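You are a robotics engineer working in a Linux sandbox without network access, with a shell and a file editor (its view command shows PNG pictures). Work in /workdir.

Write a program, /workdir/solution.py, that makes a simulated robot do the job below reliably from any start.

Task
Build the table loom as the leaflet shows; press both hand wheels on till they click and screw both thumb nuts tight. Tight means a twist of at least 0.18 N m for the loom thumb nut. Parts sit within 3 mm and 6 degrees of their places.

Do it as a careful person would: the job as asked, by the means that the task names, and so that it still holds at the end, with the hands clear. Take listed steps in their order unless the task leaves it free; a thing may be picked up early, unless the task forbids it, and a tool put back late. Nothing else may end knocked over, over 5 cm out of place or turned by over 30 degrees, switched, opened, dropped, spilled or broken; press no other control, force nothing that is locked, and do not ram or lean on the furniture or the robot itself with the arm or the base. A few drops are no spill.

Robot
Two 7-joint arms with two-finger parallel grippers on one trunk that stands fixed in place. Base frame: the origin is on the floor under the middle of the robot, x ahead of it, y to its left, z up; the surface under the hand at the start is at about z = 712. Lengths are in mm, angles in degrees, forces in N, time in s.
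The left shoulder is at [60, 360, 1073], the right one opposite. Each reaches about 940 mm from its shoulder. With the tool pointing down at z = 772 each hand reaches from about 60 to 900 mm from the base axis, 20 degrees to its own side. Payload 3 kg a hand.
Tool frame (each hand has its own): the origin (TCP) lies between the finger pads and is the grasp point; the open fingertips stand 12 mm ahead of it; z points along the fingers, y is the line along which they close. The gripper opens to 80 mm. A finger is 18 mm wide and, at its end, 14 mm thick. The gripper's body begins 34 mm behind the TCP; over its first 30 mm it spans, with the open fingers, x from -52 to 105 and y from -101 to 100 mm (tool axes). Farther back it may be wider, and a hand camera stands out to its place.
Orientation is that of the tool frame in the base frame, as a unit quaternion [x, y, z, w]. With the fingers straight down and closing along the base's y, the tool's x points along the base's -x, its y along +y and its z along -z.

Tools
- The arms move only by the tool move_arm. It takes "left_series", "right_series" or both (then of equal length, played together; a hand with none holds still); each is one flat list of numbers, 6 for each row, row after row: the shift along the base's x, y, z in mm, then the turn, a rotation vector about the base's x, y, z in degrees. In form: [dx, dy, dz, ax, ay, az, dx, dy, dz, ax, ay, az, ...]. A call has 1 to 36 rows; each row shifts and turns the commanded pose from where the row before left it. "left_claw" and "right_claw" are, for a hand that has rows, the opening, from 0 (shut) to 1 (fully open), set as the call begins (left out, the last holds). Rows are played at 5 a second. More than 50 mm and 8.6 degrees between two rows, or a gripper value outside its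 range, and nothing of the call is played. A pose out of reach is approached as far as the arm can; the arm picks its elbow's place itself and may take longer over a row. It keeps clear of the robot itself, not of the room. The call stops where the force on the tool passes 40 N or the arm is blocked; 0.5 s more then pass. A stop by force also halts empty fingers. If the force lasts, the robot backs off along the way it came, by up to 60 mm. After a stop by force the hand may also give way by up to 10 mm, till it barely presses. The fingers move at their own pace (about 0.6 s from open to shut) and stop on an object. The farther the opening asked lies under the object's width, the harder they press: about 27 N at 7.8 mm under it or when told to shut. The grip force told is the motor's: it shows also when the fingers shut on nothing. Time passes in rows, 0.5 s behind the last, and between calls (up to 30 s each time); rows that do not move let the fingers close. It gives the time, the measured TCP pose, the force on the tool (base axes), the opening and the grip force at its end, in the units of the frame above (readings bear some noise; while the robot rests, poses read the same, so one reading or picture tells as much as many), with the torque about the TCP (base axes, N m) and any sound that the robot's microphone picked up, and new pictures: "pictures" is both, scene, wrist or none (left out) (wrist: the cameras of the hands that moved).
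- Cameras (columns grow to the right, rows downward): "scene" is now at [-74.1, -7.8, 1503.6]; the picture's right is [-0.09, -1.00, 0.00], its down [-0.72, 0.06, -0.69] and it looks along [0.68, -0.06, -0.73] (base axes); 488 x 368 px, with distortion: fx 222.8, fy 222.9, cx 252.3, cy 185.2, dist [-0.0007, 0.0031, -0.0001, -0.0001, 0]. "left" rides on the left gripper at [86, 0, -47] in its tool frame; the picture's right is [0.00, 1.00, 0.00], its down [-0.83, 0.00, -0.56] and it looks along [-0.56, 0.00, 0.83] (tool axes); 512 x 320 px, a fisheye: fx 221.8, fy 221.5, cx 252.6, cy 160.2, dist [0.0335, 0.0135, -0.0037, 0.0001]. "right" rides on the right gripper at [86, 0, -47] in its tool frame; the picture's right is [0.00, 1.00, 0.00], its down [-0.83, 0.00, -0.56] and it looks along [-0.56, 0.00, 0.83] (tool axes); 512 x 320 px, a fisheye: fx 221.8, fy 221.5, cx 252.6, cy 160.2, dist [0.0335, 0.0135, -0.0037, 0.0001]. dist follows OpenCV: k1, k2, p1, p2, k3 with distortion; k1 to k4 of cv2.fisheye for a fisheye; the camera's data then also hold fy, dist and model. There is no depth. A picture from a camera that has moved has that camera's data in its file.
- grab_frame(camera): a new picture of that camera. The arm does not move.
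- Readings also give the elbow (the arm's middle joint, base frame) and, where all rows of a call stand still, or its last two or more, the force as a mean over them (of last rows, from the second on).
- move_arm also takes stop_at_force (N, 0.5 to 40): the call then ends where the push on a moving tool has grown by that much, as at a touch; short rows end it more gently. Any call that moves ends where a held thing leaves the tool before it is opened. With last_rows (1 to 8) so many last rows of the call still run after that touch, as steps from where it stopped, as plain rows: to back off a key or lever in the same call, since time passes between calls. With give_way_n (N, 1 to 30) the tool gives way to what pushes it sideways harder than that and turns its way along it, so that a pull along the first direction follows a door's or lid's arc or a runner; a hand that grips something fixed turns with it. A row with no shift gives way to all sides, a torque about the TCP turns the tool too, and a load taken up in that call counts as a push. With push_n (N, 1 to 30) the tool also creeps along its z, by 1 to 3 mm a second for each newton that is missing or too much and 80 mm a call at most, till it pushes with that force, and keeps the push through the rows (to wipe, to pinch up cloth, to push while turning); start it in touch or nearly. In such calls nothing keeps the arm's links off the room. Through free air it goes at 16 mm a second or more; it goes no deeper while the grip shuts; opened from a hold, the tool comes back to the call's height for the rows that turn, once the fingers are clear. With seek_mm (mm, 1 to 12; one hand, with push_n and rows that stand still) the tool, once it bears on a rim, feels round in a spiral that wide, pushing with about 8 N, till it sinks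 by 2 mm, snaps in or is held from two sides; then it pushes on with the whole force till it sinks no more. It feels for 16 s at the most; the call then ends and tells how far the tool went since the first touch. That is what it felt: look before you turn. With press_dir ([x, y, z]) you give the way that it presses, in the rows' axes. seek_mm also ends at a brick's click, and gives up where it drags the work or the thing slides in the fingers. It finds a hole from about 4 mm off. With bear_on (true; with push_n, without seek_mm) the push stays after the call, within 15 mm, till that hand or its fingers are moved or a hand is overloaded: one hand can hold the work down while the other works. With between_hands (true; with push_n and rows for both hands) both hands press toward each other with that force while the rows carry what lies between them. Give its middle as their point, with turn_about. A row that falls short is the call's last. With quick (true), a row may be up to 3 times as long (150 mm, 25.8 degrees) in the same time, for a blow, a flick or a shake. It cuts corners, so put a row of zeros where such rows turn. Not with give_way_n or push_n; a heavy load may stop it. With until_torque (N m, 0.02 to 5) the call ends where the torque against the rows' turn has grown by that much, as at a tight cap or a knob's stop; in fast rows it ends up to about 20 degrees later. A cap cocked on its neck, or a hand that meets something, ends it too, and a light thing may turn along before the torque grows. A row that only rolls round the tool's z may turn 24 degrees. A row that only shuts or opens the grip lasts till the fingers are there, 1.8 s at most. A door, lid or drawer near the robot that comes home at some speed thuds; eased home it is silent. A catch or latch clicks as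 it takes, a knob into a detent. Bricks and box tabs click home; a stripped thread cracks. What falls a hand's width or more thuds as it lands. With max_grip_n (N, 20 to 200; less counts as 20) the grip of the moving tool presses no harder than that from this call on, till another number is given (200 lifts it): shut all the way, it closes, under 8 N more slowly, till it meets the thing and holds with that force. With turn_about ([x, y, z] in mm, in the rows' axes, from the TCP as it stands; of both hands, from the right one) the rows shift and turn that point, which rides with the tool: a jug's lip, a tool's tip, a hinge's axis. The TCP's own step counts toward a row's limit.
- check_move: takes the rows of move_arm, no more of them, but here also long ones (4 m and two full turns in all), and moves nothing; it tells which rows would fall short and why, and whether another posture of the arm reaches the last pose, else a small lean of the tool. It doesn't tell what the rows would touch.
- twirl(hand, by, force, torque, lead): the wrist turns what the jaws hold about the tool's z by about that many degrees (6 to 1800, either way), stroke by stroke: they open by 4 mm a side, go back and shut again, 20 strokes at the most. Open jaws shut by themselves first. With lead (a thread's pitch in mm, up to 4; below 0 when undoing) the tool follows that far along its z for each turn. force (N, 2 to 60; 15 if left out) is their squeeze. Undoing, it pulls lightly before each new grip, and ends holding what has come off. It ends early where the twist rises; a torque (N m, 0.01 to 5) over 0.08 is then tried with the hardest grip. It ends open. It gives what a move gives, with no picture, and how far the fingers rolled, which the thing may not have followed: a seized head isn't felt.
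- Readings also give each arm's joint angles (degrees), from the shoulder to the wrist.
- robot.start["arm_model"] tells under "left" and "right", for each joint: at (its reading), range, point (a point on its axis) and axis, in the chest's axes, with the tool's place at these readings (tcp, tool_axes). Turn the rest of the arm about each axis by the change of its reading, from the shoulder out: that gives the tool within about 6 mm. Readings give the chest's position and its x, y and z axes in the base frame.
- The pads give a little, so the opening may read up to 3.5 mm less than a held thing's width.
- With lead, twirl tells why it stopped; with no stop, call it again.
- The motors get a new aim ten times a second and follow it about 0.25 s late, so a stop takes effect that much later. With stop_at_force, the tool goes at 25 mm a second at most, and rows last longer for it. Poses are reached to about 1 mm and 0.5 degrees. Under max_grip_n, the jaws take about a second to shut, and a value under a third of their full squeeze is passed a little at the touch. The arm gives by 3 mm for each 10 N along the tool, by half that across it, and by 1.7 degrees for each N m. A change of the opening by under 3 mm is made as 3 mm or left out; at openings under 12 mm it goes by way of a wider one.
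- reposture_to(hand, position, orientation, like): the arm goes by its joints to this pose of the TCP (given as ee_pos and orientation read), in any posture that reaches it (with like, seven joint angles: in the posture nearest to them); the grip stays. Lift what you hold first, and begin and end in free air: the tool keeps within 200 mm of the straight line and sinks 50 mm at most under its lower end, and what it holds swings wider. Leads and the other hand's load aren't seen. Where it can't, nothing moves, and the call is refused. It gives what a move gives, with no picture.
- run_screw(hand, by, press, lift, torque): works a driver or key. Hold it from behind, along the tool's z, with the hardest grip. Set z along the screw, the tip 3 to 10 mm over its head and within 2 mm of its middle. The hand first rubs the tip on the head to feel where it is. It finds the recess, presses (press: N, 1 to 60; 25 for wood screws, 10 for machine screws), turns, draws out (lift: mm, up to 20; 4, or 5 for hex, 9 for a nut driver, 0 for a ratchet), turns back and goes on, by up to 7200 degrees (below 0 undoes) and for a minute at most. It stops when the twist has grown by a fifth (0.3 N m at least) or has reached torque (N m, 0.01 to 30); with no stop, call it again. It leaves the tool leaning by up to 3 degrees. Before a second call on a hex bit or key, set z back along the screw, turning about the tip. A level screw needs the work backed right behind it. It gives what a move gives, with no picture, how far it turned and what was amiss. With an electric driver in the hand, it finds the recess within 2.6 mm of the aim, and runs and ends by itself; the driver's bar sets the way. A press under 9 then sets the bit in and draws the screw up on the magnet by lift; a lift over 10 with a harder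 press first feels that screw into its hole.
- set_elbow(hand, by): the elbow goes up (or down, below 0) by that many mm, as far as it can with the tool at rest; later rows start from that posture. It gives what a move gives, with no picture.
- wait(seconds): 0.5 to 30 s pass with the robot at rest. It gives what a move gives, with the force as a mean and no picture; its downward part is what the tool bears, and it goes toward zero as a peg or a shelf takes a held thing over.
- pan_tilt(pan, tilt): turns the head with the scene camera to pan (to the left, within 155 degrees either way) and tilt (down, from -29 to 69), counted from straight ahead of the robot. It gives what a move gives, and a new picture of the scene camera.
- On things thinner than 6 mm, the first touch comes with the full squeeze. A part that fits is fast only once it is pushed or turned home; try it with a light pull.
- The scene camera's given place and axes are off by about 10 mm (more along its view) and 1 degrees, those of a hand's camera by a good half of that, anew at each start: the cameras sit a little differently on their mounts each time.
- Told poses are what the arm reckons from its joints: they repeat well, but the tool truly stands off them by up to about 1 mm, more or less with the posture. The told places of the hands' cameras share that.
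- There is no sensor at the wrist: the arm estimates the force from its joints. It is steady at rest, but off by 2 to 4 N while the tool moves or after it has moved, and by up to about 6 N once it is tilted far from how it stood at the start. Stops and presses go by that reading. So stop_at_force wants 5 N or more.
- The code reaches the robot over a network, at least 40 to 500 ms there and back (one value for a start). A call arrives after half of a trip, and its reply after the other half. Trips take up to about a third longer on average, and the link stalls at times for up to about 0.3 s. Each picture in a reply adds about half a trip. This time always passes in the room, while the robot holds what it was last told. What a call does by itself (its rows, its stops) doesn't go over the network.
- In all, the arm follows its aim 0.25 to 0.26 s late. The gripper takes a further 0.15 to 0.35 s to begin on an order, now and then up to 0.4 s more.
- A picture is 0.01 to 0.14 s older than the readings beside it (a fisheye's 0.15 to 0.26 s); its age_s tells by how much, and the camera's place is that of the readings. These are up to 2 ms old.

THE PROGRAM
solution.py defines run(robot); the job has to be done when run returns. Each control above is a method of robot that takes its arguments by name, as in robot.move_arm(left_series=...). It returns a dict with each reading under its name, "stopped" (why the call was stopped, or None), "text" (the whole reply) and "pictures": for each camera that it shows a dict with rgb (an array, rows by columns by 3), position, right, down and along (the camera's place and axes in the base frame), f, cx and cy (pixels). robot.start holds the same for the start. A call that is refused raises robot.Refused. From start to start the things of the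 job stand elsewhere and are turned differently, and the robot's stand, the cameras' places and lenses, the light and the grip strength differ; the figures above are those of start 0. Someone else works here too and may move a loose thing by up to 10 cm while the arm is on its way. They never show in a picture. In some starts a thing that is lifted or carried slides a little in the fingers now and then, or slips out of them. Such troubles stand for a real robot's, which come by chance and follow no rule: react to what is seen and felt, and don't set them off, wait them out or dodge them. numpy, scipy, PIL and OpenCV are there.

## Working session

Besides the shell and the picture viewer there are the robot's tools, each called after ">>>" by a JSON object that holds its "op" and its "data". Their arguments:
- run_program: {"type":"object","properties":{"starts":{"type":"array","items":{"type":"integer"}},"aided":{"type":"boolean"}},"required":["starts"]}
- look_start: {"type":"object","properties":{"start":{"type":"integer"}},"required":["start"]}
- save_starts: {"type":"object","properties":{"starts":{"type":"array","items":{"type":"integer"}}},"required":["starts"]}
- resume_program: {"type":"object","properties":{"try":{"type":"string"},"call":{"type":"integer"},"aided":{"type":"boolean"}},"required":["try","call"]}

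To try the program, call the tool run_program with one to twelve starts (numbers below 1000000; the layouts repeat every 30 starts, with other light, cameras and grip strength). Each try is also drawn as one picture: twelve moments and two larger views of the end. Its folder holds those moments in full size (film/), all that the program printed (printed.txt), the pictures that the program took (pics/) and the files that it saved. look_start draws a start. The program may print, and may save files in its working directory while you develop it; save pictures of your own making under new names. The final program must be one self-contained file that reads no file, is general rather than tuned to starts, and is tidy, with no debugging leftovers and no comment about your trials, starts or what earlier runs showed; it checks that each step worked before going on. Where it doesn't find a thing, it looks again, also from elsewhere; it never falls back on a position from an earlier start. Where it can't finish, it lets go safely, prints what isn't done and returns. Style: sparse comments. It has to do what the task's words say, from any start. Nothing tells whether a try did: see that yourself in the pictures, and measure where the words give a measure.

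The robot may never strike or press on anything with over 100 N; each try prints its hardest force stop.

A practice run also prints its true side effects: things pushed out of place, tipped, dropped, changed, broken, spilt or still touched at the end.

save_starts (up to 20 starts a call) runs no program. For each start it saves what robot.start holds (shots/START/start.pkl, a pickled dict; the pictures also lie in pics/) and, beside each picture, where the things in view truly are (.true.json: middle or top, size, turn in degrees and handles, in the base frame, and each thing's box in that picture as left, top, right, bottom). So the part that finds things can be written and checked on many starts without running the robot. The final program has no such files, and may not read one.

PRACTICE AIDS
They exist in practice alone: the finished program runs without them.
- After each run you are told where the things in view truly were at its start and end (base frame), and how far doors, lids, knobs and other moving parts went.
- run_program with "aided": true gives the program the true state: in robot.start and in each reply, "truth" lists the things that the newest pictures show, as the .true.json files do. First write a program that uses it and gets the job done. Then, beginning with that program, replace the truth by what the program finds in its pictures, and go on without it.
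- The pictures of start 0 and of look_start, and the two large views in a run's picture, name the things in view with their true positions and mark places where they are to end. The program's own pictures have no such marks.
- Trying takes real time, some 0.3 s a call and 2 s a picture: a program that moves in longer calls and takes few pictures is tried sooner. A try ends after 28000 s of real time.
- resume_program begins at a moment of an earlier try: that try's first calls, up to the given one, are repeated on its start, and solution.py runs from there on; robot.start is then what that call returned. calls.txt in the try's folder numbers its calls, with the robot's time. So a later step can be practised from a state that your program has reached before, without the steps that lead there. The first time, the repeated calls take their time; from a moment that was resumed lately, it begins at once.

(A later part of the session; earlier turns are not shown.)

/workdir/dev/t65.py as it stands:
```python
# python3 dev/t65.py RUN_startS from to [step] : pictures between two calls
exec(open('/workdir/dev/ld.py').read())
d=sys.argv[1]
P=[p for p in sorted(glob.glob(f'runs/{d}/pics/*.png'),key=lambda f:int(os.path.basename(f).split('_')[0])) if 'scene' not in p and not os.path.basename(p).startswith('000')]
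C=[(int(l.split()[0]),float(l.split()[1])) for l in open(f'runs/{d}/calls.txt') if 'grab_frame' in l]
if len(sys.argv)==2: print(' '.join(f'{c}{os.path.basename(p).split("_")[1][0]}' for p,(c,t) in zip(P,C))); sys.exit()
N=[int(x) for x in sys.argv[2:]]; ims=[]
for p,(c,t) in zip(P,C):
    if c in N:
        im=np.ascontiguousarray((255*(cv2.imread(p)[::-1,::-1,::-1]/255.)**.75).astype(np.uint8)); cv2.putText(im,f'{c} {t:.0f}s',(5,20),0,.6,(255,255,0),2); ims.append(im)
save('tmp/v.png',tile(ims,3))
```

>>> {"op": "run_program", "data": {"starts": [248,249,250,251,252,253,254,255,256,257,258,259]}}

```text
start 248: the program ran to its end; ended at 1258 s after 674 calls; force stops 0; side effects: none; picture: runs/056_start248/film.png
truly, at the start (base frame, mm): loom side middle [665.0, 235.0, 784.0], turned 0.0 degrees; loom side middle [665.0, 175.0, 784.0], turned 0.0 degrees; loom beam middle [727.0, -284.0, 731.0], turned -90.0 degrees; loom rod middle [735.0, -404.0, 726.0], turned -90.0 degrees; blue heddle middle [740.0, 115.0, 757.0], turned -90.0 degrees; loom beam middle [727.0, -344.0, 731.0], turned -90.0 degrees; loom rod middle [735.0, -454.0, 726.0], turned -90.0 degrees; yellow heddle middle [740.0, 60.0, 757.0], turned -90.0 degrees; bearing key middle [587.0, 42.0, 731.0], turned 133.0 degrees; bearing key middle [612.0, -102.0, 731.0], turned 70.0 degrees; bearing key middle [600.0, -51.0, 731.0], turned -144.0 degrees; bearing key middle [611.0, 300.0, 725.0], turned 168.0 degrees; loom top bar middle [543.0, -80.0, 731.0], turned 0.0 degrees; loom shuttle middle [519.0, -234.0, 726.0], turned 142.0 degrees; loom hand wheel middle [580.0, -284.0, 738.0], turned -90.0 degrees; loom thumb nut middle [639.0, -446.0, 724.0], turned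 16.0 degrees
truly, at the end (base frame, mm): loom side middle [776.0, -109.0, 788.0], turned 90.0 degrees; loom side middle [657.0, -109.0, 788.0], turned -90.0 degrees; loom beam middle [710.0, -9.0, 762.0], turned -90.0 degrees; loom rod middle [717.0, -48.0, 774.0], turned -90.0 degrees; blue heddle middle [717.0, -94.0, 791.0], turned -90.0 degrees; loom beam middle [710.0, -209.0, 762.0], turned -90.0 degrees; loom rod middle [717.0, -171.0, 774.0], turned -90.0 degrees; yellow heddle middle [717.0, -126.0, 791.0], turned -90.0 degrees; bearing key middle [658.0, -209.0, 783.0], turned -90.0 degrees; bearing key middle [776.0, -9.0, 783.0], turned -90.0 degrees; bearing key middle [776.0, -209.0, 783.0], turned -90.0 degrees; bearing key middle [658.0, -10.0, 783.0], turned -90.0 degrees; loom top bar middle [717.0, -110.0, 839.0], turned -90.0 degrees; loom shuttle middle [716.0, -110.0, 847.0], turned 90.0 degrees; loom hand wheel middle [636.0, -9.0, 762.0], turned -90.0 degrees; loom thumb nut middle [776.0, -109.0, 850.0], turned -4.0 degrees
The far nut bore 0.38 N m after 5.91 turns.
The near nut bore 0.30 N m after 5.99 turns.
The loom is built.

start 249: the program ran to its end; ended at 1353 s after 739 calls; force stops 0; side effects: none; picture: runs/056_start249/film.png
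truly, at the start (base frame, mm): loom side middle [665.0, 235.0, 784.0], turned 0.0 degrees; loom side middle [665.0, 175.0, 784.0], turned 0.0 degrees; loom beam middle [727.0, -285.0, 731.0], turned -90.0 degrees; loom rod middle [735.0, -405.0, 726.0], turned -90.0 degrees; blue heddle middle [740.0, 115.0, 757.0], turned -90.0 degrees; loom beam middle [727.0, -345.0, 731.0], turned -90.0 degrees; loom rod middle [735.0, -455.0, 726.0], turned -90.0 degrees; yellow heddle middle [740.0, 60.0, 757.0], turned -90.0 degrees; bearing key middle [513.0, 88.0, 731.0], turned 118.0 degrees; bearing key middle [511.0, 20.0, 731.0], turned 162.0 degrees; bearing key middle [851.0, -17.0, 721.0], turned 116.0 degrees; bearing key middle [655.0, 304.0, 721.0], turned -170.0 degrees; loom top bar middle [543.0, -80.0, 731.0], turned 0.0 degrees; loom shuttle middle [548.0, -213.0, 726.0], turned -121.0 degrees; loom hand wheel middle [580.0, -284.0, 738.0], turned -90.0 degrees; loom thumb nut middle [626.0, -448.0, 724.0], turned 89.0 degrees
truly, at the end (base frame, mm): loom side middle [776.0, -109.0, 788.0], turned 90.0 degrees; loom side middle [657.0, -108.0, 788.0], turned 90.0 degrees; loom beam middle [710.0, -9.0, 762.0], turned -91.0 degrees; loom rod middle [717.0, -47.0, 774.0], turned 90.0 degrees; blue heddle middle [717.0, -92.0, 791.0], turned -91.0 degrees; loom beam middle [710.0, -208.0, 762.0], turned -91.0 degrees; loom rod middle [717.0, -170.0, 774.0], turned -91.0 degrees; yellow heddle middle [717.0, -124.0, 791.0], turned -91.0 degrees; bearing key middle [657.0, -208.0, 783.0], turned -90.0 degrees; bearing key middle [776.0, -209.0, 783.0], turned 90.0 degrees; bearing key middle [776.0, -9.0, 783.0], turned 90.0 degrees; bearing key middle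 [658.0, -8.0, 783.0], turned 90.0 degrees; loom top bar middle [717.0, -109.0, 839.0], turned 90.0 degrees; loom shuttle middle [716.0, -109.0, 847.0], turned 90.0 degrees; loom hand wheel middle [636.0, -8.0, 762.0], turned -91.0 degrees; loom thumb nut middle [657.0, -108.0, 850.0], turned 155.0 degrees
The far nut bore 0.38 N m after 5.97 turns.
The near nut bore 0.32 N m after 5.97 turns.
The loom is built.

start 250: the program ran to its end; ended at 1403 s after 689 calls; force stops 0; side effects: none; picture: runs/056_start250/film.png
truly, at the start (base frame, mm): loom side middle [665.0, 235.0, 784.0], turned 0.0 degrees; loom side middle [665.0, 175.0, 784.0], turned 0.0 degrees; loom beam middle [727.0, -285.0, 731.0], turned -90.0 degrees; loom rod middle [735.0, -405.0, 726.0], turned -90.0 degrees; blue heddle middle [740.0, 115.0, 757.0], turned -90.0 degrees; loom beam middle [727.0, -345.0, 731.0], turned -90.0 degrees; loom rod middle [735.0, -455.0, 726.0], turned -90.0 degrees; yellow heddle middle [740.0, 60.0, 757.0], turned -90.0 degrees; bearing key middle [610.0, -33.0, 731.0], turned -52.0 degrees; bearing key middle [566.0, 62.0, 731.0], turned 93.0 degrees; bearing key middle [520.0, 146.0, 731.0], turned 6.0 degrees; bearing key middle [597.0, -151.0, 731.0], turned -71.0 degrees; loom top bar middle [543.0, -80.0, 731.0], turned 0.0 degrees; loom shuttle middle [514.0, -203.0, 726.0], turned 97.0 degrees; loom hand wheel middle [580.0, -284.0, 738.0], turned -90.0 degrees; loom thumb nut middle [614.0, -394.0, 724.0], turned 19.0 degrees
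truly, at the end (base frame, mm): loom side middle [778.0, -110.0, 788.0], turned 90.0 degrees; loom side middle [658.0, -110.0, 788.0], turned -90.0 degrees; loom beam middle [711.0, -10.0, 762.0], turned -91.0 degrees; loom rod middle [717.0, -48.0, 774.0], turned -90.0 degrees; blue heddle middle [717.0, -94.0, 791.0], turned -90.0 degrees; loom beam middle [711.0, -210.0, 762.0], turned -91.0 degrees; loom rod middle [718.0, -172.0, 774.0], turned -90.0 degrees; yellow heddle middle [718.0, -126.0, 791.0], turned -90.0 degrees; bearing key middle [777.0, -210.0, 783.0], turned -90.0 degrees; bearing key middle [658.0, -10.0, 783.0], turned 90.0 degrees; bearing key middle [658.0, -210.0, 783.0], turned 90.0 degrees; bearing key middle [778.0, -10.0, 783.0], turned -90.0 degrees; loom top bar middle [717.0, -111.0, 839.0], turned -90.0 degrees; loom shuttle middle [716.0, -111.0, 847.0], turned 90.0 degrees; loom hand wheel middle [638.0, -9.0, 762.0], turned -91.0 degrees; loom thumb nut middle [778.0, -110.0, 850.0], turned 39.0 degrees
Setback: lost the key.
Setback: lost the yellow heddle.
The far nut bore 0.47 N m after 6.00 turns.
The near nut bore 0.46 N m after 5.97 turns.
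The loom is built.

start 251: the program ran to its end; ended at 1796 s after 806 calls; force stops 0; side effects: none; picture: runs/056_start251/film.png
truly, at the start (base frame, mm): loom side middle [665.0, 235.0, 784.0], turned 0.0 degrees; loom side middle [665.0, 175.0, 784.0], turned 0.0 degrees; loom beam middle [727.0, -285.0, 731.0], turned -90.0 degrees; loom rod middle [735.0, -405.0, 726.0], turned -90.0 degrees; blue heddle middle [740.0, 115.0, 757.0], turned -90.0 degrees; loom beam middle [727.0, -345.0, 731.0], turned -90.0 degrees; loom rod middle [735.0, -455.0, 726.0], turned -90.0 degrees; yellow heddle middle [740.0, 60.0, 757.0], turned -90.0 degrees; bearing key middle [834.0, -22.0, 725.0], turned 1.0 degrees; bearing key middle [576.0, 114.0, 727.0], turned 109.0 degrees; bearing key middle [637.0, 133.0, 731.0], turned -139.0 degrees; bearing key middle [603.0, 20.0, 731.0], turned 105.0 degrees; loom top bar middle [543.0, -80.0, 731.0], turned 0.0 degrees; loom shuttle middle [534.0, -224.0, 726.0], turned -174.0 degrees; loom hand wheel middle [580.0, -284.0, 738.0], turned -90.0 degrees; loom thumb nut middle [515.0, -326.0, 724.0], turned 148.0 degrees
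truly, at the end (base frame, mm): loom side middle [777.0, -109.0, 788.0], turned 90.0 degrees; loom side middle [658.0, -109.0, 788.0], turned 90.0 degrees; loom beam middle [711.0, -9.0, 762.0], turned -90.0 degrees; loom rod middle [718.0, -47.0, 774.0], turned -90.0 degrees; blue heddle middle [718.0, -93.0, 791.0], turned -90.0 degrees; loom beam middle [710.0, -209.0, 762.0], turned -90.0 degrees; loom rod middle [718.0, -171.0, 774.0], turned -90.0 degrees; yellow heddle middle [718.0, -126.0, 791.0], turned -90.0 degrees; bearing key middle [777.0, -209.0, 783.0], turned -90.0 degrees; bearing key middle [658.0, -209.0, 783.0], turned -90.0 degrees; bearing key middle [777.0, -9.0, 783.0], turned 90.0 degrees; bearing key middle [658.0, -9.0, 783.0], turned -90.0 degrees; loom top bar middle [718.0, -109.0, 839.0], turned -89.0 degrees; loom shuttle middle [717.0, -109.0, 847.0], turned 90.0 degrees; loom hand wheel middle [637.0, -10.0, 762.0], turned -90.0 degrees; loom thumb nut middle [777.0, -109.0, 850.0], turned 126.0 degrees
Setback: lost the key.
The far nut bore 0.50 N m after 6.03 turns.
The near nut bore 0.32 N m after 5.97 turns.
The loom is built.

start 252: the program ran to its end; ended at 1264 s after 663 calls; force stops 0; side effects: none; picture: runs/056_start252/film.png
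truly, at the start (base frame, mm): loom side middle [665.0, 235.0, 784.0], turned 0.0 degrees; loom side middle [665.0, 175.0, 784.0], turned 0.0 degrees; loom beam middle [727.0, -285.0, 731.0], turned -90.0 degrees; loom rod middle [735.0, -405.0, 726.0], turned -90.0 degrees; blue heddle middle [740.0, 115.0, 757.0], turned -90.0 degrees; loom beam middle [727.0, -345.0, 731.0], turned -90.0 degrees; loom rod middle [735.0, -455.0, 726.0], turned -90.0 degrees; yellow heddle middle [740.0, 60.0, 757.0], turned -90.0 degrees; bearing key middle [607.0, 281.0, 725.0], turned 8.0 degrees; bearing key middle [515.0, 141.0, 731.0], turned -144.0 degrees; bearing key middle [604.0, -16.0, 731.0], turned -106.0 degrees; bearing key middle [599.0, 27.0, 731.0], turned 119.0 degrees; loom top bar middle [543.0, -80.0, 731.0], turned 0.0 degrees; loom shuttle middle [519.0, -347.0, 726.0], turned -16.0 degrees; loom hand wheel middle [580.0, -284.0, 738.0], turned -90.0 degrees; loom thumb nut middle [580.0, -228.0, 724.0], turned 131.0 degrees
truly, at the end (base frame, mm): loom side middle [776.0, -110.0, 788.0], turned 90.0 degrees; loom side middle [656.0, -110.0, 788.0], turned 90.0 degrees; loom beam middle [709.0, -10.0, 762.0], turned -90.0 degrees; loom rod middle [717.0, -48.0, 774.0], turned -90.0 degrees; blue heddle middle [717.0, -94.0, 791.0], turned -90.0 degrees; loom beam middle [708.0, -210.0, 762.0], turned -90.0 degrees; loom rod middle [717.0, -172.0, 774.0], turned -90.0 degrees; yellow heddle middle [717.0, -126.0, 791.0], turned -90.0 degrees; bearing key middle [657.0, -10.0, 783.0], turned -90.0 degrees; bearing key middle [655.0, -210.0, 783.0], turned -90.0 degrees; bearing key middle [776.0, -10.0, 783.0], turned 90.0 degrees; bearing key middle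 [776.0, -210.0, 783.0], turned -90.0 degrees; loom top bar middle [717.0, -111.0, 839.0], turned -90.0 degrees; loom shuttle middle [716.0, -112.0, 847.0], turned -90.0 degrees; loom hand wheel middle [635.0, -10.0, 762.0], turned -90.0 degrees; loom thumb nut middle [776.0, -110.0, 850.0], turned 28.0 degrees
The far nut bore 0.31 N m after 5.99 turns.
The near nut bore 0.34 N m after 5.99 turns.
The loom is built.

start 253: the program ran to its end; ended at 1283 s after 712 calls; force stops 0; side effects: none; picture: runs/056_start253/film.png
truly, at the start (base frame, mm): loom side middle [665.0, 135.0, 784.0], turned 0.0 degrees; loom side middle [665.0, 75.0, 784.0], turned 0.0 degrees; loom beam middle [727.0, -384.0, 731.0], turned -90.0 degrees; loom rod middle [735.0, -504.0, 726.0], turned -90.0 degrees; blue heddle middle [740.0, 15.0, 757.0], turned -90.0 degrees; loom beam middle [727.0, -444.0, 731.0], turned -90.0 degrees; loom rod middle [735.0, -554.0, 726.0], turned -90.0 degrees; yellow heddle middle [740.0, -40.0, 757.0], turned -90.0 degrees; bearing key middle [609.0, -96.0, 731.0], turned 15.0 degrees; bearing key middle [501.0, 28.0, 725.0], turned 38.0 degrees; bearing key middle [568.0, 46.0, 731.0], turned -176.0 degrees; bearing key middle [579.0, -11.0, 731.0], turned 38.0 degrees; loom top bar middle [543.0, -180.0, 731.0], turned 0.0 degrees; loom shuttle middle [527.0, -321.0, 726.0], turned -164.0 degrees; loom hand wheel middle [580.0, -384.0, 738.0], turned -90.0 degrees; loom thumb nut middle [619.0, -493.0, 724.0], turned 88.0 degrees
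truly, at the end (base frame, mm): loom side middle [777.0, -209.0, 788.0], turned 90.0 degrees; loom side middle [657.0, -209.0, 788.0], turned 90.0 degrees; loom beam middle [710.0, -109.0, 762.0], turned -90.0 degrees; loom rod middle [716.0, -147.0, 774.0], turned -90.0 degrees; blue heddle middle [716.0, -193.0, 791.0], turned -90.0 degrees; loom beam middle [709.0, -309.0, 762.0], turned -90.0 degrees; loom rod middle [715.0, -271.0, 774.0], turned -90.0 degrees; yellow heddle middle [717.0, -225.0, 791.0], turned -90.0 degrees; bearing key middle [777.0, -109.0, 783.0], turned 90.0 degrees; bearing key middle [776.0, -309.0, 783.0], turned 90.0 degrees; bearing key middle [656.0, -308.0, 783.0], turned -90.0 degrees; bearing key middle [657.0, -108.0, 783.0], turned -90.0 degrees; loom top bar middle [716.0, -209.0, 839.0], turned -90.0 degrees; loom shuttle middle [716.0, -209.0, 847.0], turned -90.0 degrees; loom hand wheel middle [636.0, -108.0, 762.0], turned -90.0 degrees; loom thumb nut middle [777.0, -209.0, 850.0], turned -152.0 degrees
Setback: the key is not as last seen.
Setback: the key is not as last seen.
Setback: lost the yellow heddle.
The far nut bore 0.29 N m after 5.99 turns.
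Setback: the nut is not as last seen.
Setback: lost the nut.
The near nut bore 0.37 N m after 6.01 turns.
The loom is built.

start 254: the program ran to its end; ended at 2737 s after 1386 calls; force stops 0; side effects: loom shuttle on the floor; picture: runs/056_start254/film.png
truly, at the start (base frame, mm): loom side middle [665.0, 235.0, 784.0], turned 0.0 degrees; loom side middle [665.0, 175.0, 784.0], turned 0.0 degrees; loom beam middle [727.0, -285.0, 731.0], turned -90.0 degrees; loom rod middle [735.0, -405.0, 726.0], turned -90.0 degrees; blue heddle middle [740.0, 115.0, 757.0], turned -90.0 degrees; loom beam middle [727.0, -345.0, 731.0], turned -90.0 degrees; loom rod middle [735.0, -455.0, 726.0], turned -90.0 degrees; yellow heddle middle [740.0, 60.0, 757.0], turned -90.0 degrees; bearing key middle [569.0, 57.0, 731.0], turned -156.0 degrees; bearing key middle [498.0, 57.0, 725.0], turned -28.0 degrees; bearing key middle [593.0, 285.0, 725.0], turned 88.0 degrees; bearing key middle [495.0, 129.0, 725.0], turned -84.0 degrees; loom top bar middle [543.0, -80.0, 731.0], turned 0.0 degrees; loom shuttle middle [599.0, -167.0, 726.0], turned -170.0 degrees; loom hand wheel middle [580.0, -284.0, 738.0], turned -90.0 degrees; loom thumb nut middle [516.0, -321.0, 724.0], turned -91.0 degrees
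truly, at the end (base frame, mm): loom side middle [776.0, -110.0, 788.0], turned 90.0 degrees; loom side middle [656.0, -109.0, 788.0], turned -90.0 degrees; loom beam middle [710.0, -9.0, 762.0], turned -90.0 degrees; loom rod middle [717.0, -48.0, 774.0], turned -90.0 degrees; blue heddle middle [717.0, -94.0, 791.0], turned -90.0 degrees; loom beam middle [708.0, -209.0, 762.0], turned -90.0 degrees; loom rod middle [717.0, -171.0, 774.0], turned -90.0 degrees; yellow heddle middle [717.0, -125.0, 791.0], turned -90.0 degrees; bearing key middle [775.0, -209.0, 783.0], turned -90.0 degrees; bearing key middle [776.0, -10.0, 783.0], turned -90.0 degrees; bearing key middle [657.0, -9.0, 783.0], turned 89.0 degrees; bearing key middle [655.0, -209.0, 783.0], turned -91.0 degrees; loom top bar middle [717.0, -109.0, 839.0], turned -89.0 degrees; loom shuttle middle [581.0, -77.0, 8.0], turned -39.0 degrees; loom hand wheel middle [636.0, -9.0, 762.0], turned -90.0 degrees; loom thumb nut middle [776.0, -110.0, 850.0], turned 151.0 degrees
The far nut bore 0.54 N m after 5.97 turns.
The near nut bore 0.44 N m after 6.00 turns.
Setback: lost the shuttle.
Setback: a shuttle can't be found.
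Setback: a shuttle can't be found.
Setback: a shuttle can't be found.
Setback: a shuttle can't be found.
Setback: a shuttle can't be found.
Setback: a shuttle can't be found.
Setback: a shuttle can't be found.
Setback: a shuttle can't be found.
Setback: a shuttle can't be found.
Setback: a shuttle can't be found.
Setback: a shuttle can't be found.
Setback: a shuttle can't be found.
Setback: a shuttle can't be found.
Setback: a shuttle can't be found.
Setback: a shuttle can't be found.
Setback: a shuttle can't be found.
Setback: a shuttle can't be found.
Setback: a shuttle can't be found.
Setback: a shuttle can't be found.
Not done: shuttle.

start 255: the program ran to its end; ended at 1406 s after 798 calls; force stops 0; side effects: none; picture: runs/056_start255/film.png
truly, at the start (base frame, mm): loom side middle [665.0, 235.0, 784.0], turned 0.0 degrees; loom side middle [665.0, 175.0, 784.0], turned 0.0 degrees; loom beam middle [727.0, -285.0, 731.0], turned -90.0 degrees; loom rod middle [735.0, -405.0, 726.0], turned -90.0 degrees; blue heddle middle [740.0, 115.0, 757.0], turned -90.0 degrees; loom beam middle [727.0, -345.0, 731.0], turned -90.0 degrees; loom rod middle [735.0, -455.0, 726.0], turned -90.0 degrees; yellow heddle middle [740.0, 60.0, 757.0], turned -90.0 degrees; bearing key middle [612.0, 287.0, 725.0], turned -90.0 degrees; bearing key middle [603.0, -45.0, 731.0], turned -60.0 degrees; bearing key middle [502.0, 121.0, 725.0], turned -78.0 degrees; bearing key middle [563.0, 90.0, 731.0], turned -105.0 degrees; loom top bar middle [543.0, -80.0, 731.0], turned 0.0 degrees; loom shuttle middle [511.0, -228.0, 726.0], turned -112.0 degrees; loom hand wheel middle [580.0, -284.0, 738.0], turned -90.0 degrees; loom thumb nut middle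 [573.0, -473.0, 724.0], turned -101.0 degrees
truly, at the end (base frame, mm): loom side middle [778.0, -110.0, 788.0], turned 90.0 degrees; loom side middle [659.0, -110.0, 788.0], turned -90.0 degrees; loom beam middle [711.0, -10.0, 762.0], turned 90.0 degrees; loom rod middle [717.0, -48.0, 774.0], turned 90.0 degrees; blue heddle middle [718.0, -94.0, 791.0], turned -90.0 degrees; loom beam middle [712.0, -210.0, 762.0], turned -90.0 degrees; loom rod middle [718.0, -172.0, 774.0], turned -90.0 degrees; yellow heddle middle [718.0, -126.0, 791.0], turned -90.0 degrees; bearing key middle [658.0, -10.0, 783.0], turned 90.0 degrees; bearing key middle [778.0, -10.0, 783.0], turned -90.0 degrees; bearing key middle [658.0, -210.0, 783.0], turned -90.0 degrees; bearing key middle [778.0, -210.0, 783.0], turned -90.0 degrees; loom top bar middle [718.0, -111.0, 839.0], turned 90.0 degrees; loom shuttle middle [718.0, -112.0, 847.0], turned 90.0 degrees; loom hand wheel middle [638.0, -10.0, 762.0], turned -90.0 degrees; loom thumb nut middle [659.0, -110.0, 850.0], turned 58.0 degrees
Setback: lost the beam.
Setback: lost the rod.
Setback: lost the bar.
The far nut bore 0.48 N m after 5.97 turns.
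The near nut bore 0.52 N m after 6.00 turns.
The loom is built.

start 256: the program ran to its end; ended at 1316 s after 674 calls; force stops 0; side effects: none; picture: runs/056_start256/film.png
truly, at the start (base frame, mm): loom side middle [665.0, 235.0, 784.0], turned 0.0 degrees; loom side middle [665.0, 175.0, 784.0], turned 0.0 degrees; loom beam middle [727.0, -285.0, 731.0], turned -90.0 degrees; loom rod middle [735.0, -405.0, 726.0], turned -90.0 degrees; blue heddle middle [740.0, 115.0, 757.0], turned -90.0 degrees; loom beam middle [727.0, -345.0, 731.0], turned -90.0 degrees; loom rod middle [735.0, -455.0, 726.0], turned -90.0 degrees; yellow heddle middle [740.0, 60.0, 757.0], turned -90.0 degrees; bearing key middle [568.0, 102.0, 731.0], turned -117.0 degrees; bearing key middle [853.0, -77.0, 721.0], turned 98.0 degrees; bearing key middle [500.0, 42.0, 725.0], turned -143.0 degrees; bearing key middle [645.0, 281.0, 725.0], turned 130.0 degrees; loom top bar middle [543.0, -80.0, 731.0], turned 0.0 degrees; loom shuttle middle [521.0, -375.0, 726.0], turned -162.0 degrees; loom hand wheel middle [580.0, -284.0, 738.0], turned -90.0 degrees; loom thumb nut middle [603.0, -489.0, 724.0], turned -96.0 degrees
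truly, at the end (base frame, mm): loom side middle [777.0, -111.0, 788.0], turned 90.0 degrees; loom side middle [658.0, -112.0, 788.0], turned -90.0 degrees; loom beam middle [710.0, -12.0, 762.0], turned -90.0 degrees; loom rod middle [717.0, -49.0, 774.0], turned -90.0 degrees; blue heddle middle [717.0, -95.0, 791.0], turned -90.0 degrees; loom beam middle [711.0, -211.0, 762.0], turned -90.0 degrees; loom rod middle [718.0, -173.0, 774.0], turned -90.0 degrees; yellow heddle middle [717.0, -127.0, 791.0], turned -90.0 degrees; bearing key middle [658.0, -12.0, 783.0], turned -90.0 degrees; bearing key middle [777.0, -211.0, 783.0], turned -90.0 degrees; bearing key middle [658.0, -211.0, 783.0], turned -90.0 degrees; bearing key middle [776.0, -11.0, 783.0], turned 90.0 degrees; loom top bar middle [717.0, -111.0, 839.0], turned -90.0 degrees; loom shuttle middle [716.0, -111.0, 847.0], turned 90.0 degrees; loom hand wheel middle [636.0, -12.0, 762.0], turned -90.0 degrees; loom thumb nut middle [658.0, -112.0, 850.0], turned -119.0 degrees
The far nut bore 0.31 N m after 5.97 turns.
The near nut bore 0.33 N m after 5.97 turns.
The loom is built.

start 257: the program ran to its end; ended at 1489 s after 692 calls; force stops 0; side effects: none; picture: runs/056_start257/film.png
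truly, at the start (base frame, mm): loom side middle [665.0, 235.0, 784.0], turned 0.0 degrees; loom side middle [665.0, 175.0, 784.0], turned 0.0 degrees; loom beam middle [727.0, -285.0, 731.0], turned -90.0 degrees; loom rod middle [735.0, -405.0, 726.0], turned -90.0 degrees; blue heddle middle [740.0, 115.0, 757.0], turned -90.0 degrees; loom beam middle [727.0, -345.0, 731.0], turned -90.0 degrees; loom rod middle [735.0, -455.0, 726.0], turned -90.0 degrees; yellow heddle middle [740.0, 60.0, 757.0], turned -90.0 degrees; bearing key middle [704.0, 284.0, 725.0], turned -134.0 degrees; bearing key middle [501.0, 175.0, 725.0], turned 29.0 degrees; bearing key middle [593.0, 30.0, 731.0], turned -10.0 degrees; bearing key middle [514.0, 133.0, 731.0], turned -101.0 degrees; loom top bar middle [543.0, -80.0, 731.0], turned 0.0 degrees; loom shuttle middle [511.0, -313.0, 726.0], turned 93.0 degrees; loom hand wheel middle [580.0, -284.0, 738.0], turned -90.0 degrees; loom thumb nut middle [582.0, -225.0, 724.0], turned -32.0 degrees
truly, at the end (base frame, mm): loom side middle [776.0, -110.0, 788.0], turned 90.0 degrees; loom side middle [656.0, -111.0, 788.0], turned -90.0 degrees; loom beam middle [709.0, -10.0, 762.0], turned -89.0 degrees; loom rod middle [716.0, -48.0, 774.0], turned 90.0 degrees; blue heddle middle [717.0, -94.0, 791.0], turned -90.0 degrees; loom beam middle [709.0, -210.0, 762.0], turned -90.0 degrees; loom rod middle [717.0, -172.0, 774.0], turned -90.0 degrees; yellow heddle middle [717.0, -126.0, 791.0], turned -90.0 degrees; bearing key middle [776.0, -10.0, 783.0], turned 90.0 degrees; bearing key middle [656.0, -11.0, 783.0], turned 90.0 degrees; bearing key middle [776.0, -210.0, 783.0], turned 90.0 degrees; bearing key middle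 [656.0, -210.0, 783.0], turned -90.0 degrees; loom top bar middle [717.0, -110.0, 839.0], turned 91.0 degrees; loom shuttle middle [717.0, -110.0, 847.0], turned 90.0 degrees; loom hand wheel middle [635.0, -11.0, 762.0], turned -90.0 degrees; loom thumb nut middle [776.0, -110.0, 850.0], turned -58.0 degrees
Setback: lost the yellow heddle.
The far nut bore 0.41 N m after 6.03 turns.
The near nut bore 0.45 N m after 6.00 turns.
The loom is built.

start 258: the program ran to its end; ended at 812 s after 441 calls; force stops 0; side effects: none; picture: runs/056_start258/film.png
truly, at the start (base frame, mm): loom side middle [665.0, 235.0, 784.0], turned 0.0 degrees; loom side middle [665.0, 175.0, 784.0], turned 0.0 degrees; loom beam middle [727.0, -285.0, 731.0], turned -90.0 degrees; loom rod middle [735.0, -405.0, 726.0], turned -90.0 degrees; blue heddle middle [740.0, 115.0, 757.0], turned -90.0 degrees; loom beam middle [727.0, -345.0, 731.0], turned -90.0 degrees; loom rod middle [735.0, -455.0, 726.0], turned -90.0 degrees; yellow heddle middle [740.0, 60.0, 757.0], turned -90.0 degrees; bearing key middle [578.0, 120.0, 731.0], turned -90.0 degrees; bearing key middle [635.0, 51.0, 731.0], turned 149.0 degrees; bearing key middle [512.0, 56.0, 731.0], turned 127.0 degrees; bearing key middle [550.0, 55.0, 732.0], turned -90.0 degrees; loom top bar middle [543.0, -80.0, 731.0], turned 0.0 degrees; loom shuttle middle [539.0, -210.0, 726.0], turned 130.0 degrees; loom hand wheel middle [580.0, -284.0, 738.0], turned -90.0 degrees; loom thumb nut middle [612.0, -495.0, 722.0], turned -75.0 degrees
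truly, at the end (base frame, mm): loom side middle [777.0, -110.0, 788.0], turned 90.0 degrees; loom side middle [657.0, -110.0, 788.0], turned -90.0 degrees; loom beam middle [710.0, -10.0, 762.0], turned -90.0 degrees; loom rod middle [717.0, -48.0, 774.0], turned 90.0 degrees; blue heddle middle [741.0, 115.0, 757.0], turned -90.0 degrees; loom beam middle [710.0, -210.0, 762.0], turned -90.0 degrees; loom rod middle [721.0, -257.0, 726.0], turned 82.0 degrees; yellow heddle middle [741.0, 60.0, 757.0], turned -90.0 degrees; bearing key middle [657.0, -11.0, 783.0], turned -90.0 degrees; bearing key middle [777.0, -10.0, 783.0], turned 90.0 degrees; bearing key middle [657.0, -210.0, 783.0], turned 90.0 degrees; bearing key middle [776.0, -209.0, 783.0], turned -90.0 degrees; loom top bar middle [543.0, -80.0, 731.0], turned 0.0 degrees; loom shuttle middle [601.0, -195.0, 726.0], turned 128.0 degrees; loom hand wheel middle [637.0, -10.0, 762.0], turned -90.0 degrees; loom thumb nut middle [612.0, -496.0, 722.0], turned -75.0 degrees
Setback: lost the rod.
Setback: no way to take the rod.
Setback: no way to take the rod.
Setback: no way to take the rod.
Setback: no way to take the rod.
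Setback: no way to take the rod.
Setback: no way to take the rod.
Setback: no way to take the rod.
Setback: no way to take the rod.
Setback: no way to take the rod.
Setback: no way to take the rod.
Setback: no way to take the rod.
Setback: no way to take the rod.
Setback: no way to take the rod.
Setback: no way to take the rod.
Setback: no way to take the rod.
Setback: no way to take the rod.
Setback: no way to take the rod.
Setback: no way to take the rod.
Setback: no way to take the rod.
Not done: right rod, blue heddle, yellow heddle, bar, far nut, near nut, shuttle.

start 259: the program ran to its end; ended at 1412 s after 773 calls; force stops 0; side effects: none; picture: runs/056_start259/film.png
truly, at the start (base frame, mm): loom side middle [665.0, 235.0, 784.0], turned 0.0 degrees; loom side middle [665.0, 175.0, 784.0], turned 0.0 degrees; loom beam middle [727.0, -285.0, 731.0], turned -90.0 degrees; loom rod middle [735.0, -405.0, 726.0], turned -90.0 degrees; blue heddle middle [740.0, 115.0, 757.0], turned -90.0 degrees; loom beam middle [727.0, -345.0, 731.0], turned -90.0 degrees; loom rod middle [735.0, -455.0, 726.0], turned -90.0 degrees; yellow heddle middle [740.0, 60.0, 757.0], turned -90.0 degrees; bearing key middle [849.0, -9.0, 725.0], turned -2.0 degrees; bearing key middle [503.0, 85.0, 725.0], turned -103.0 degrees; bearing key middle [583.0, 128.0, 731.0], turned -135.0 degrees; bearing key middle [596.0, 283.0, 725.0], turned 147.0 degrees; loom top bar middle [543.0, -80.0, 731.0], turned 0.0 degrees; loom shuttle middle [514.0, -208.0, 726.0], turned -20.0 degrees; loom hand wheel middle [580.0, -284.0, 738.0], turned -90.0 degrees; loom thumb nut middle [533.0, -383.0, 724.0], turned 41.0 degrees
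truly, at the end (base frame, mm): loom side middle [777.0, -109.0, 788.0], turned 90.0 degrees; loom side middle [658.0, -108.0, 788.0], turned 90.0 degrees; loom beam middle [711.0, -8.0, 762.0], turned -90.0 degrees; loom rod middle [717.0, -46.0, 774.0], turned 90.0 degrees; blue heddle middle [718.0, -92.0, 791.0], turned -90.0 degrees; loom beam middle [710.0, -208.0, 762.0], turned -90.0 degrees; loom rod middle [718.0, -170.0, 774.0], turned -90.0 degrees; yellow heddle middle [718.0, -124.0, 791.0], turned -90.0 degrees; bearing key middle [777.0, -9.0, 783.0], turned -90.0 degrees; bearing key middle [658.0, -208.0, 783.0], turned -90.0 degrees; bearing key middle [776.0, -208.0, 783.0], turned -90.0 degrees; bearing key middle [658.0, -8.0, 783.0], turned 90.0 degrees; loom top bar middle [717.0, -108.0, 839.0], turned 90.0 degrees; loom shuttle middle [718.0, -107.0, 847.0], turned 90.0 degrees; loom hand wheel middle [637.0, -8.0, 762.0], turned -90.0 degrees; loom thumb nut middle [777.0, -109.0, 850.0], turned -159.0 degrees
The far nut bore 0.33 N m after 5.97 turns.
The near nut bore 0.25 N m after 5.99 turns.
The loom is built.
```

```bash
cd /workdir && export OMP_NUM_THREADS=1 OPENBLAS_NUM_THREADS=1 && python3 dev/t65.py 056_start254 | tr ' ' '\n' | awk '$1+0>560 && $1+0<760' | tr '\n' ' '; echo; python3 dev/t65.py 056_start258 | tr ' ' '\n' | awk '$1+0>330' | tr '\n' ' '
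```

```text
631r 634r 642r 644r 646r 648r 653l 655l 658l 660l 662l 664l 666l 668l 676r 678r 680r 682r 684r 686r 688r 690r 695l 697l 699l 701l 703l 705l 707l 709l 714r 716r 718r 720r 722r 724r 726r 728r 733l 735l 737l 739l 741l 743l 745l 747l 752r 754r 756r 759r 
331r 337r 341r 349r 351r 353r 359r 366r 368r 370r 372r 374r 376r 378r 380r 382r 384r 386r 388r 390r 392r 394r 396r 398r 400r 402r 404r 406r 408r 410r 412r 414r 416r 418r 420r 422r 424r 426r 428r 430r 432r 434r 436r 438r 440r 
```

View /workdir/runs/056_start254/film.png

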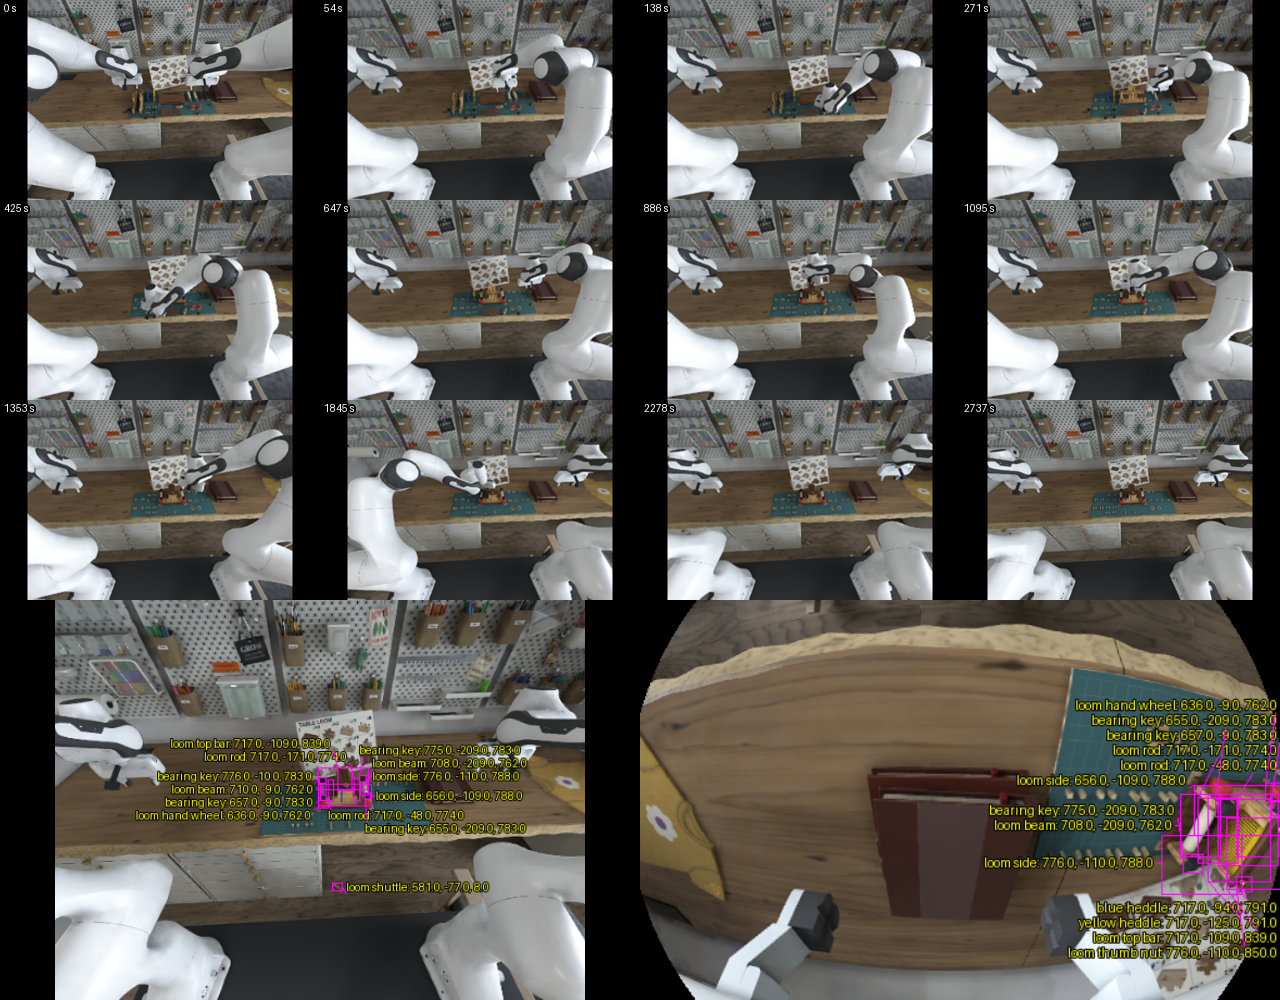

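```bash
cd /workdir && ls && wc -l solution.py src/*.py && diff solution.py solution_056.py && echo same
```

```text
L
S
dev
mk.py
pics
runs
shots
solution.py
solution_051.py
solution_053.py
solution_056.py
src
src_015
src_020
src_021
src_024
src_027
src_032
src_034
src_036
src_038
src_039
src_043
src_051
src_053
src_054
start0
tab.py
tmp
up.py
  2155 solution.py
   235 src/a_geom.py
    82 src/b_parts.py
   193 src/c_arm.py
   141 src/d_view.py
   159 src/e_fit.py
   252 src/f_find.py
   360 src/g_plan.py
   254 src/h_look.py
   471 src/i_build.py
  4302 total
same
```

```bash
cd /workdir && export OMP_NUM_THREADS=1 OPENBLAS_NUM_THREADS=1 && python3 dev/t65.py 056_start254 631 634 642 644; cat dev/t65.py
```

```text
# python3 dev/t65.py RUN_startS from to [step] : pictures between two calls
exec(open('/workdir/dev/ld.py').read())
d=sys.argv[1]
P=[p for p in sorted(glob.glob(f'runs/{d}/pics/*.png'),key=lambda f:int(os.path.basename(f).split('_')[0])) if 'scene' not in p and not os.path.basename(p).startswith('000')]
C=[(int(l.split()[0]),float(l.split()[1])) for l in open(f'runs/{d}/calls.txt') if 'grab_frame' in l]
if len(sys.argv)==2: print(' '.join(f'{c}{os.path.basename(p).split("_")[1][0]}' for p,(c,t) in zip(P,C))); sys.exit()
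N=[int(x) for x in sys.argv[2:]]; ims=[]
for p,(c,t) in zip(P,C):
    if c in N:
        im=np.ascontiguousarray((255*(cv2.imread(p)[::-1,::-1,::-1]/255.)**.75).astype(np.uint8)); cv2.putText(im,f'{c} {t:.0f}s',(5,20),0,.6,(255,255,0),2); ims.append(im)
save('tmp/v.png',tile(ims,3))
```

View /workdir/tmp/v.png

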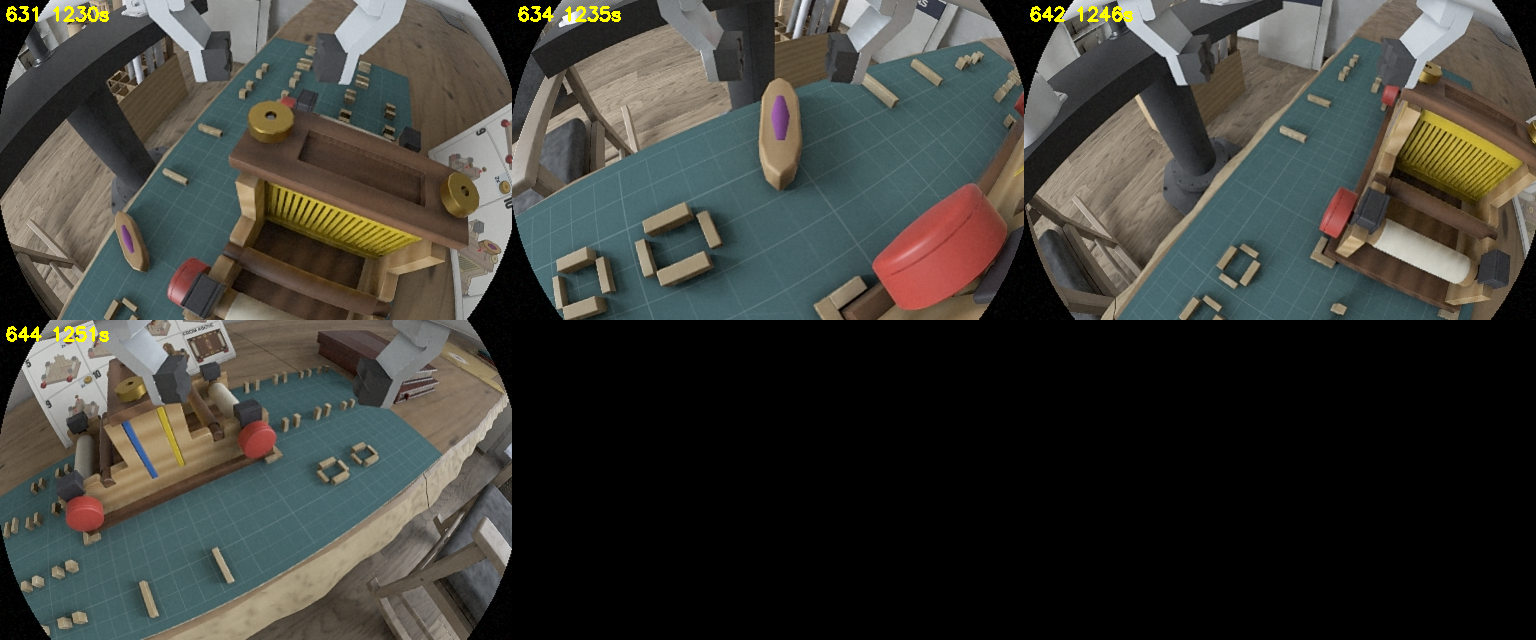

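```bash
cd /workdir && sed -n 612,650p runs/056_start254/calls.txt | cut -c1-220; cat runs/056_start254/printed.txt | head -30; ls runs/056_start254
```

```text
612 1202.5 s move_arm
613 1203.6 s move_arm
614 1205.5 s move_arm
615 1206.6 s move_arm
616 1207.7 s move_arm
617 1208.8 s move_arm
618 1209.9 s move_arm
619 1211.0 s move_arm
620 1212.1 s move_arm
621 1214.2 s move_arm
622 1219.3 s move_arm
623 1220.8 s move_arm
624 1222.0 s move_arm
625 1223.1 s move_arm
626 1224.2 s move_arm
627 1225.3 s move_arm
628 1226.6 s move_arm
629 1228.0 s move_arm
630 1229.8 s move_arm
631 1230.0 s grab_frame
632 1232.7 s move_arm
633 1234.6 s move_arm
634 1234.8 s grab_frame
635 1236.0 s move_arm
636 1238.1 s move_arm
637 1239.4 s move_arm
638 1241.1 s move_arm
639 1243.2 s move_arm
640 1244.5 s move_arm
641 1245.8 s move_arm
642 1246.1 s grab_frame
643 1251.2 s move_arm
644 1251.3 s grab_frame
645 1261.9 s move_arm
646 1262.1 s grab_frame
647 1271.4 s move_arm
648 1271.6 s grab_frame
649 1280.5 s move_arm
650 1283.5 s move_arm
The far nut bore 0.54 N m after 5.97 turns.
The near nut bore 0.44 N m after 6.00 turns.
Setback: lost the shuttle.
Setback: a shuttle can't be found.
Setback: a shuttle can't be found.
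Setback: a shuttle can't be found.
Setback: a shuttle can't be found.
Setback: a shuttle can't be found.
Setback: a shuttle can't be found.
Setback: a shuttle can't be found.
Setback: a shuttle can't be found.
Setback: a shuttle can't be found.
Setback: a shuttle can't be found.
Setback: a shuttle can't be found.
Setback: a shuttle can't be found.
Setback: a shuttle can't be found.
Setback: a shuttle can't be found.
Setback: a shuttle can't be found.
Setback: a shuttle can't be found.
Setback: a shuttle can't be found.
Setback: a shuttle can't be found.
Setback: a shuttle can't be found.
Not done: shuttle.
calls.txt
film
film.png
pics
printed.txt
solution.py
```

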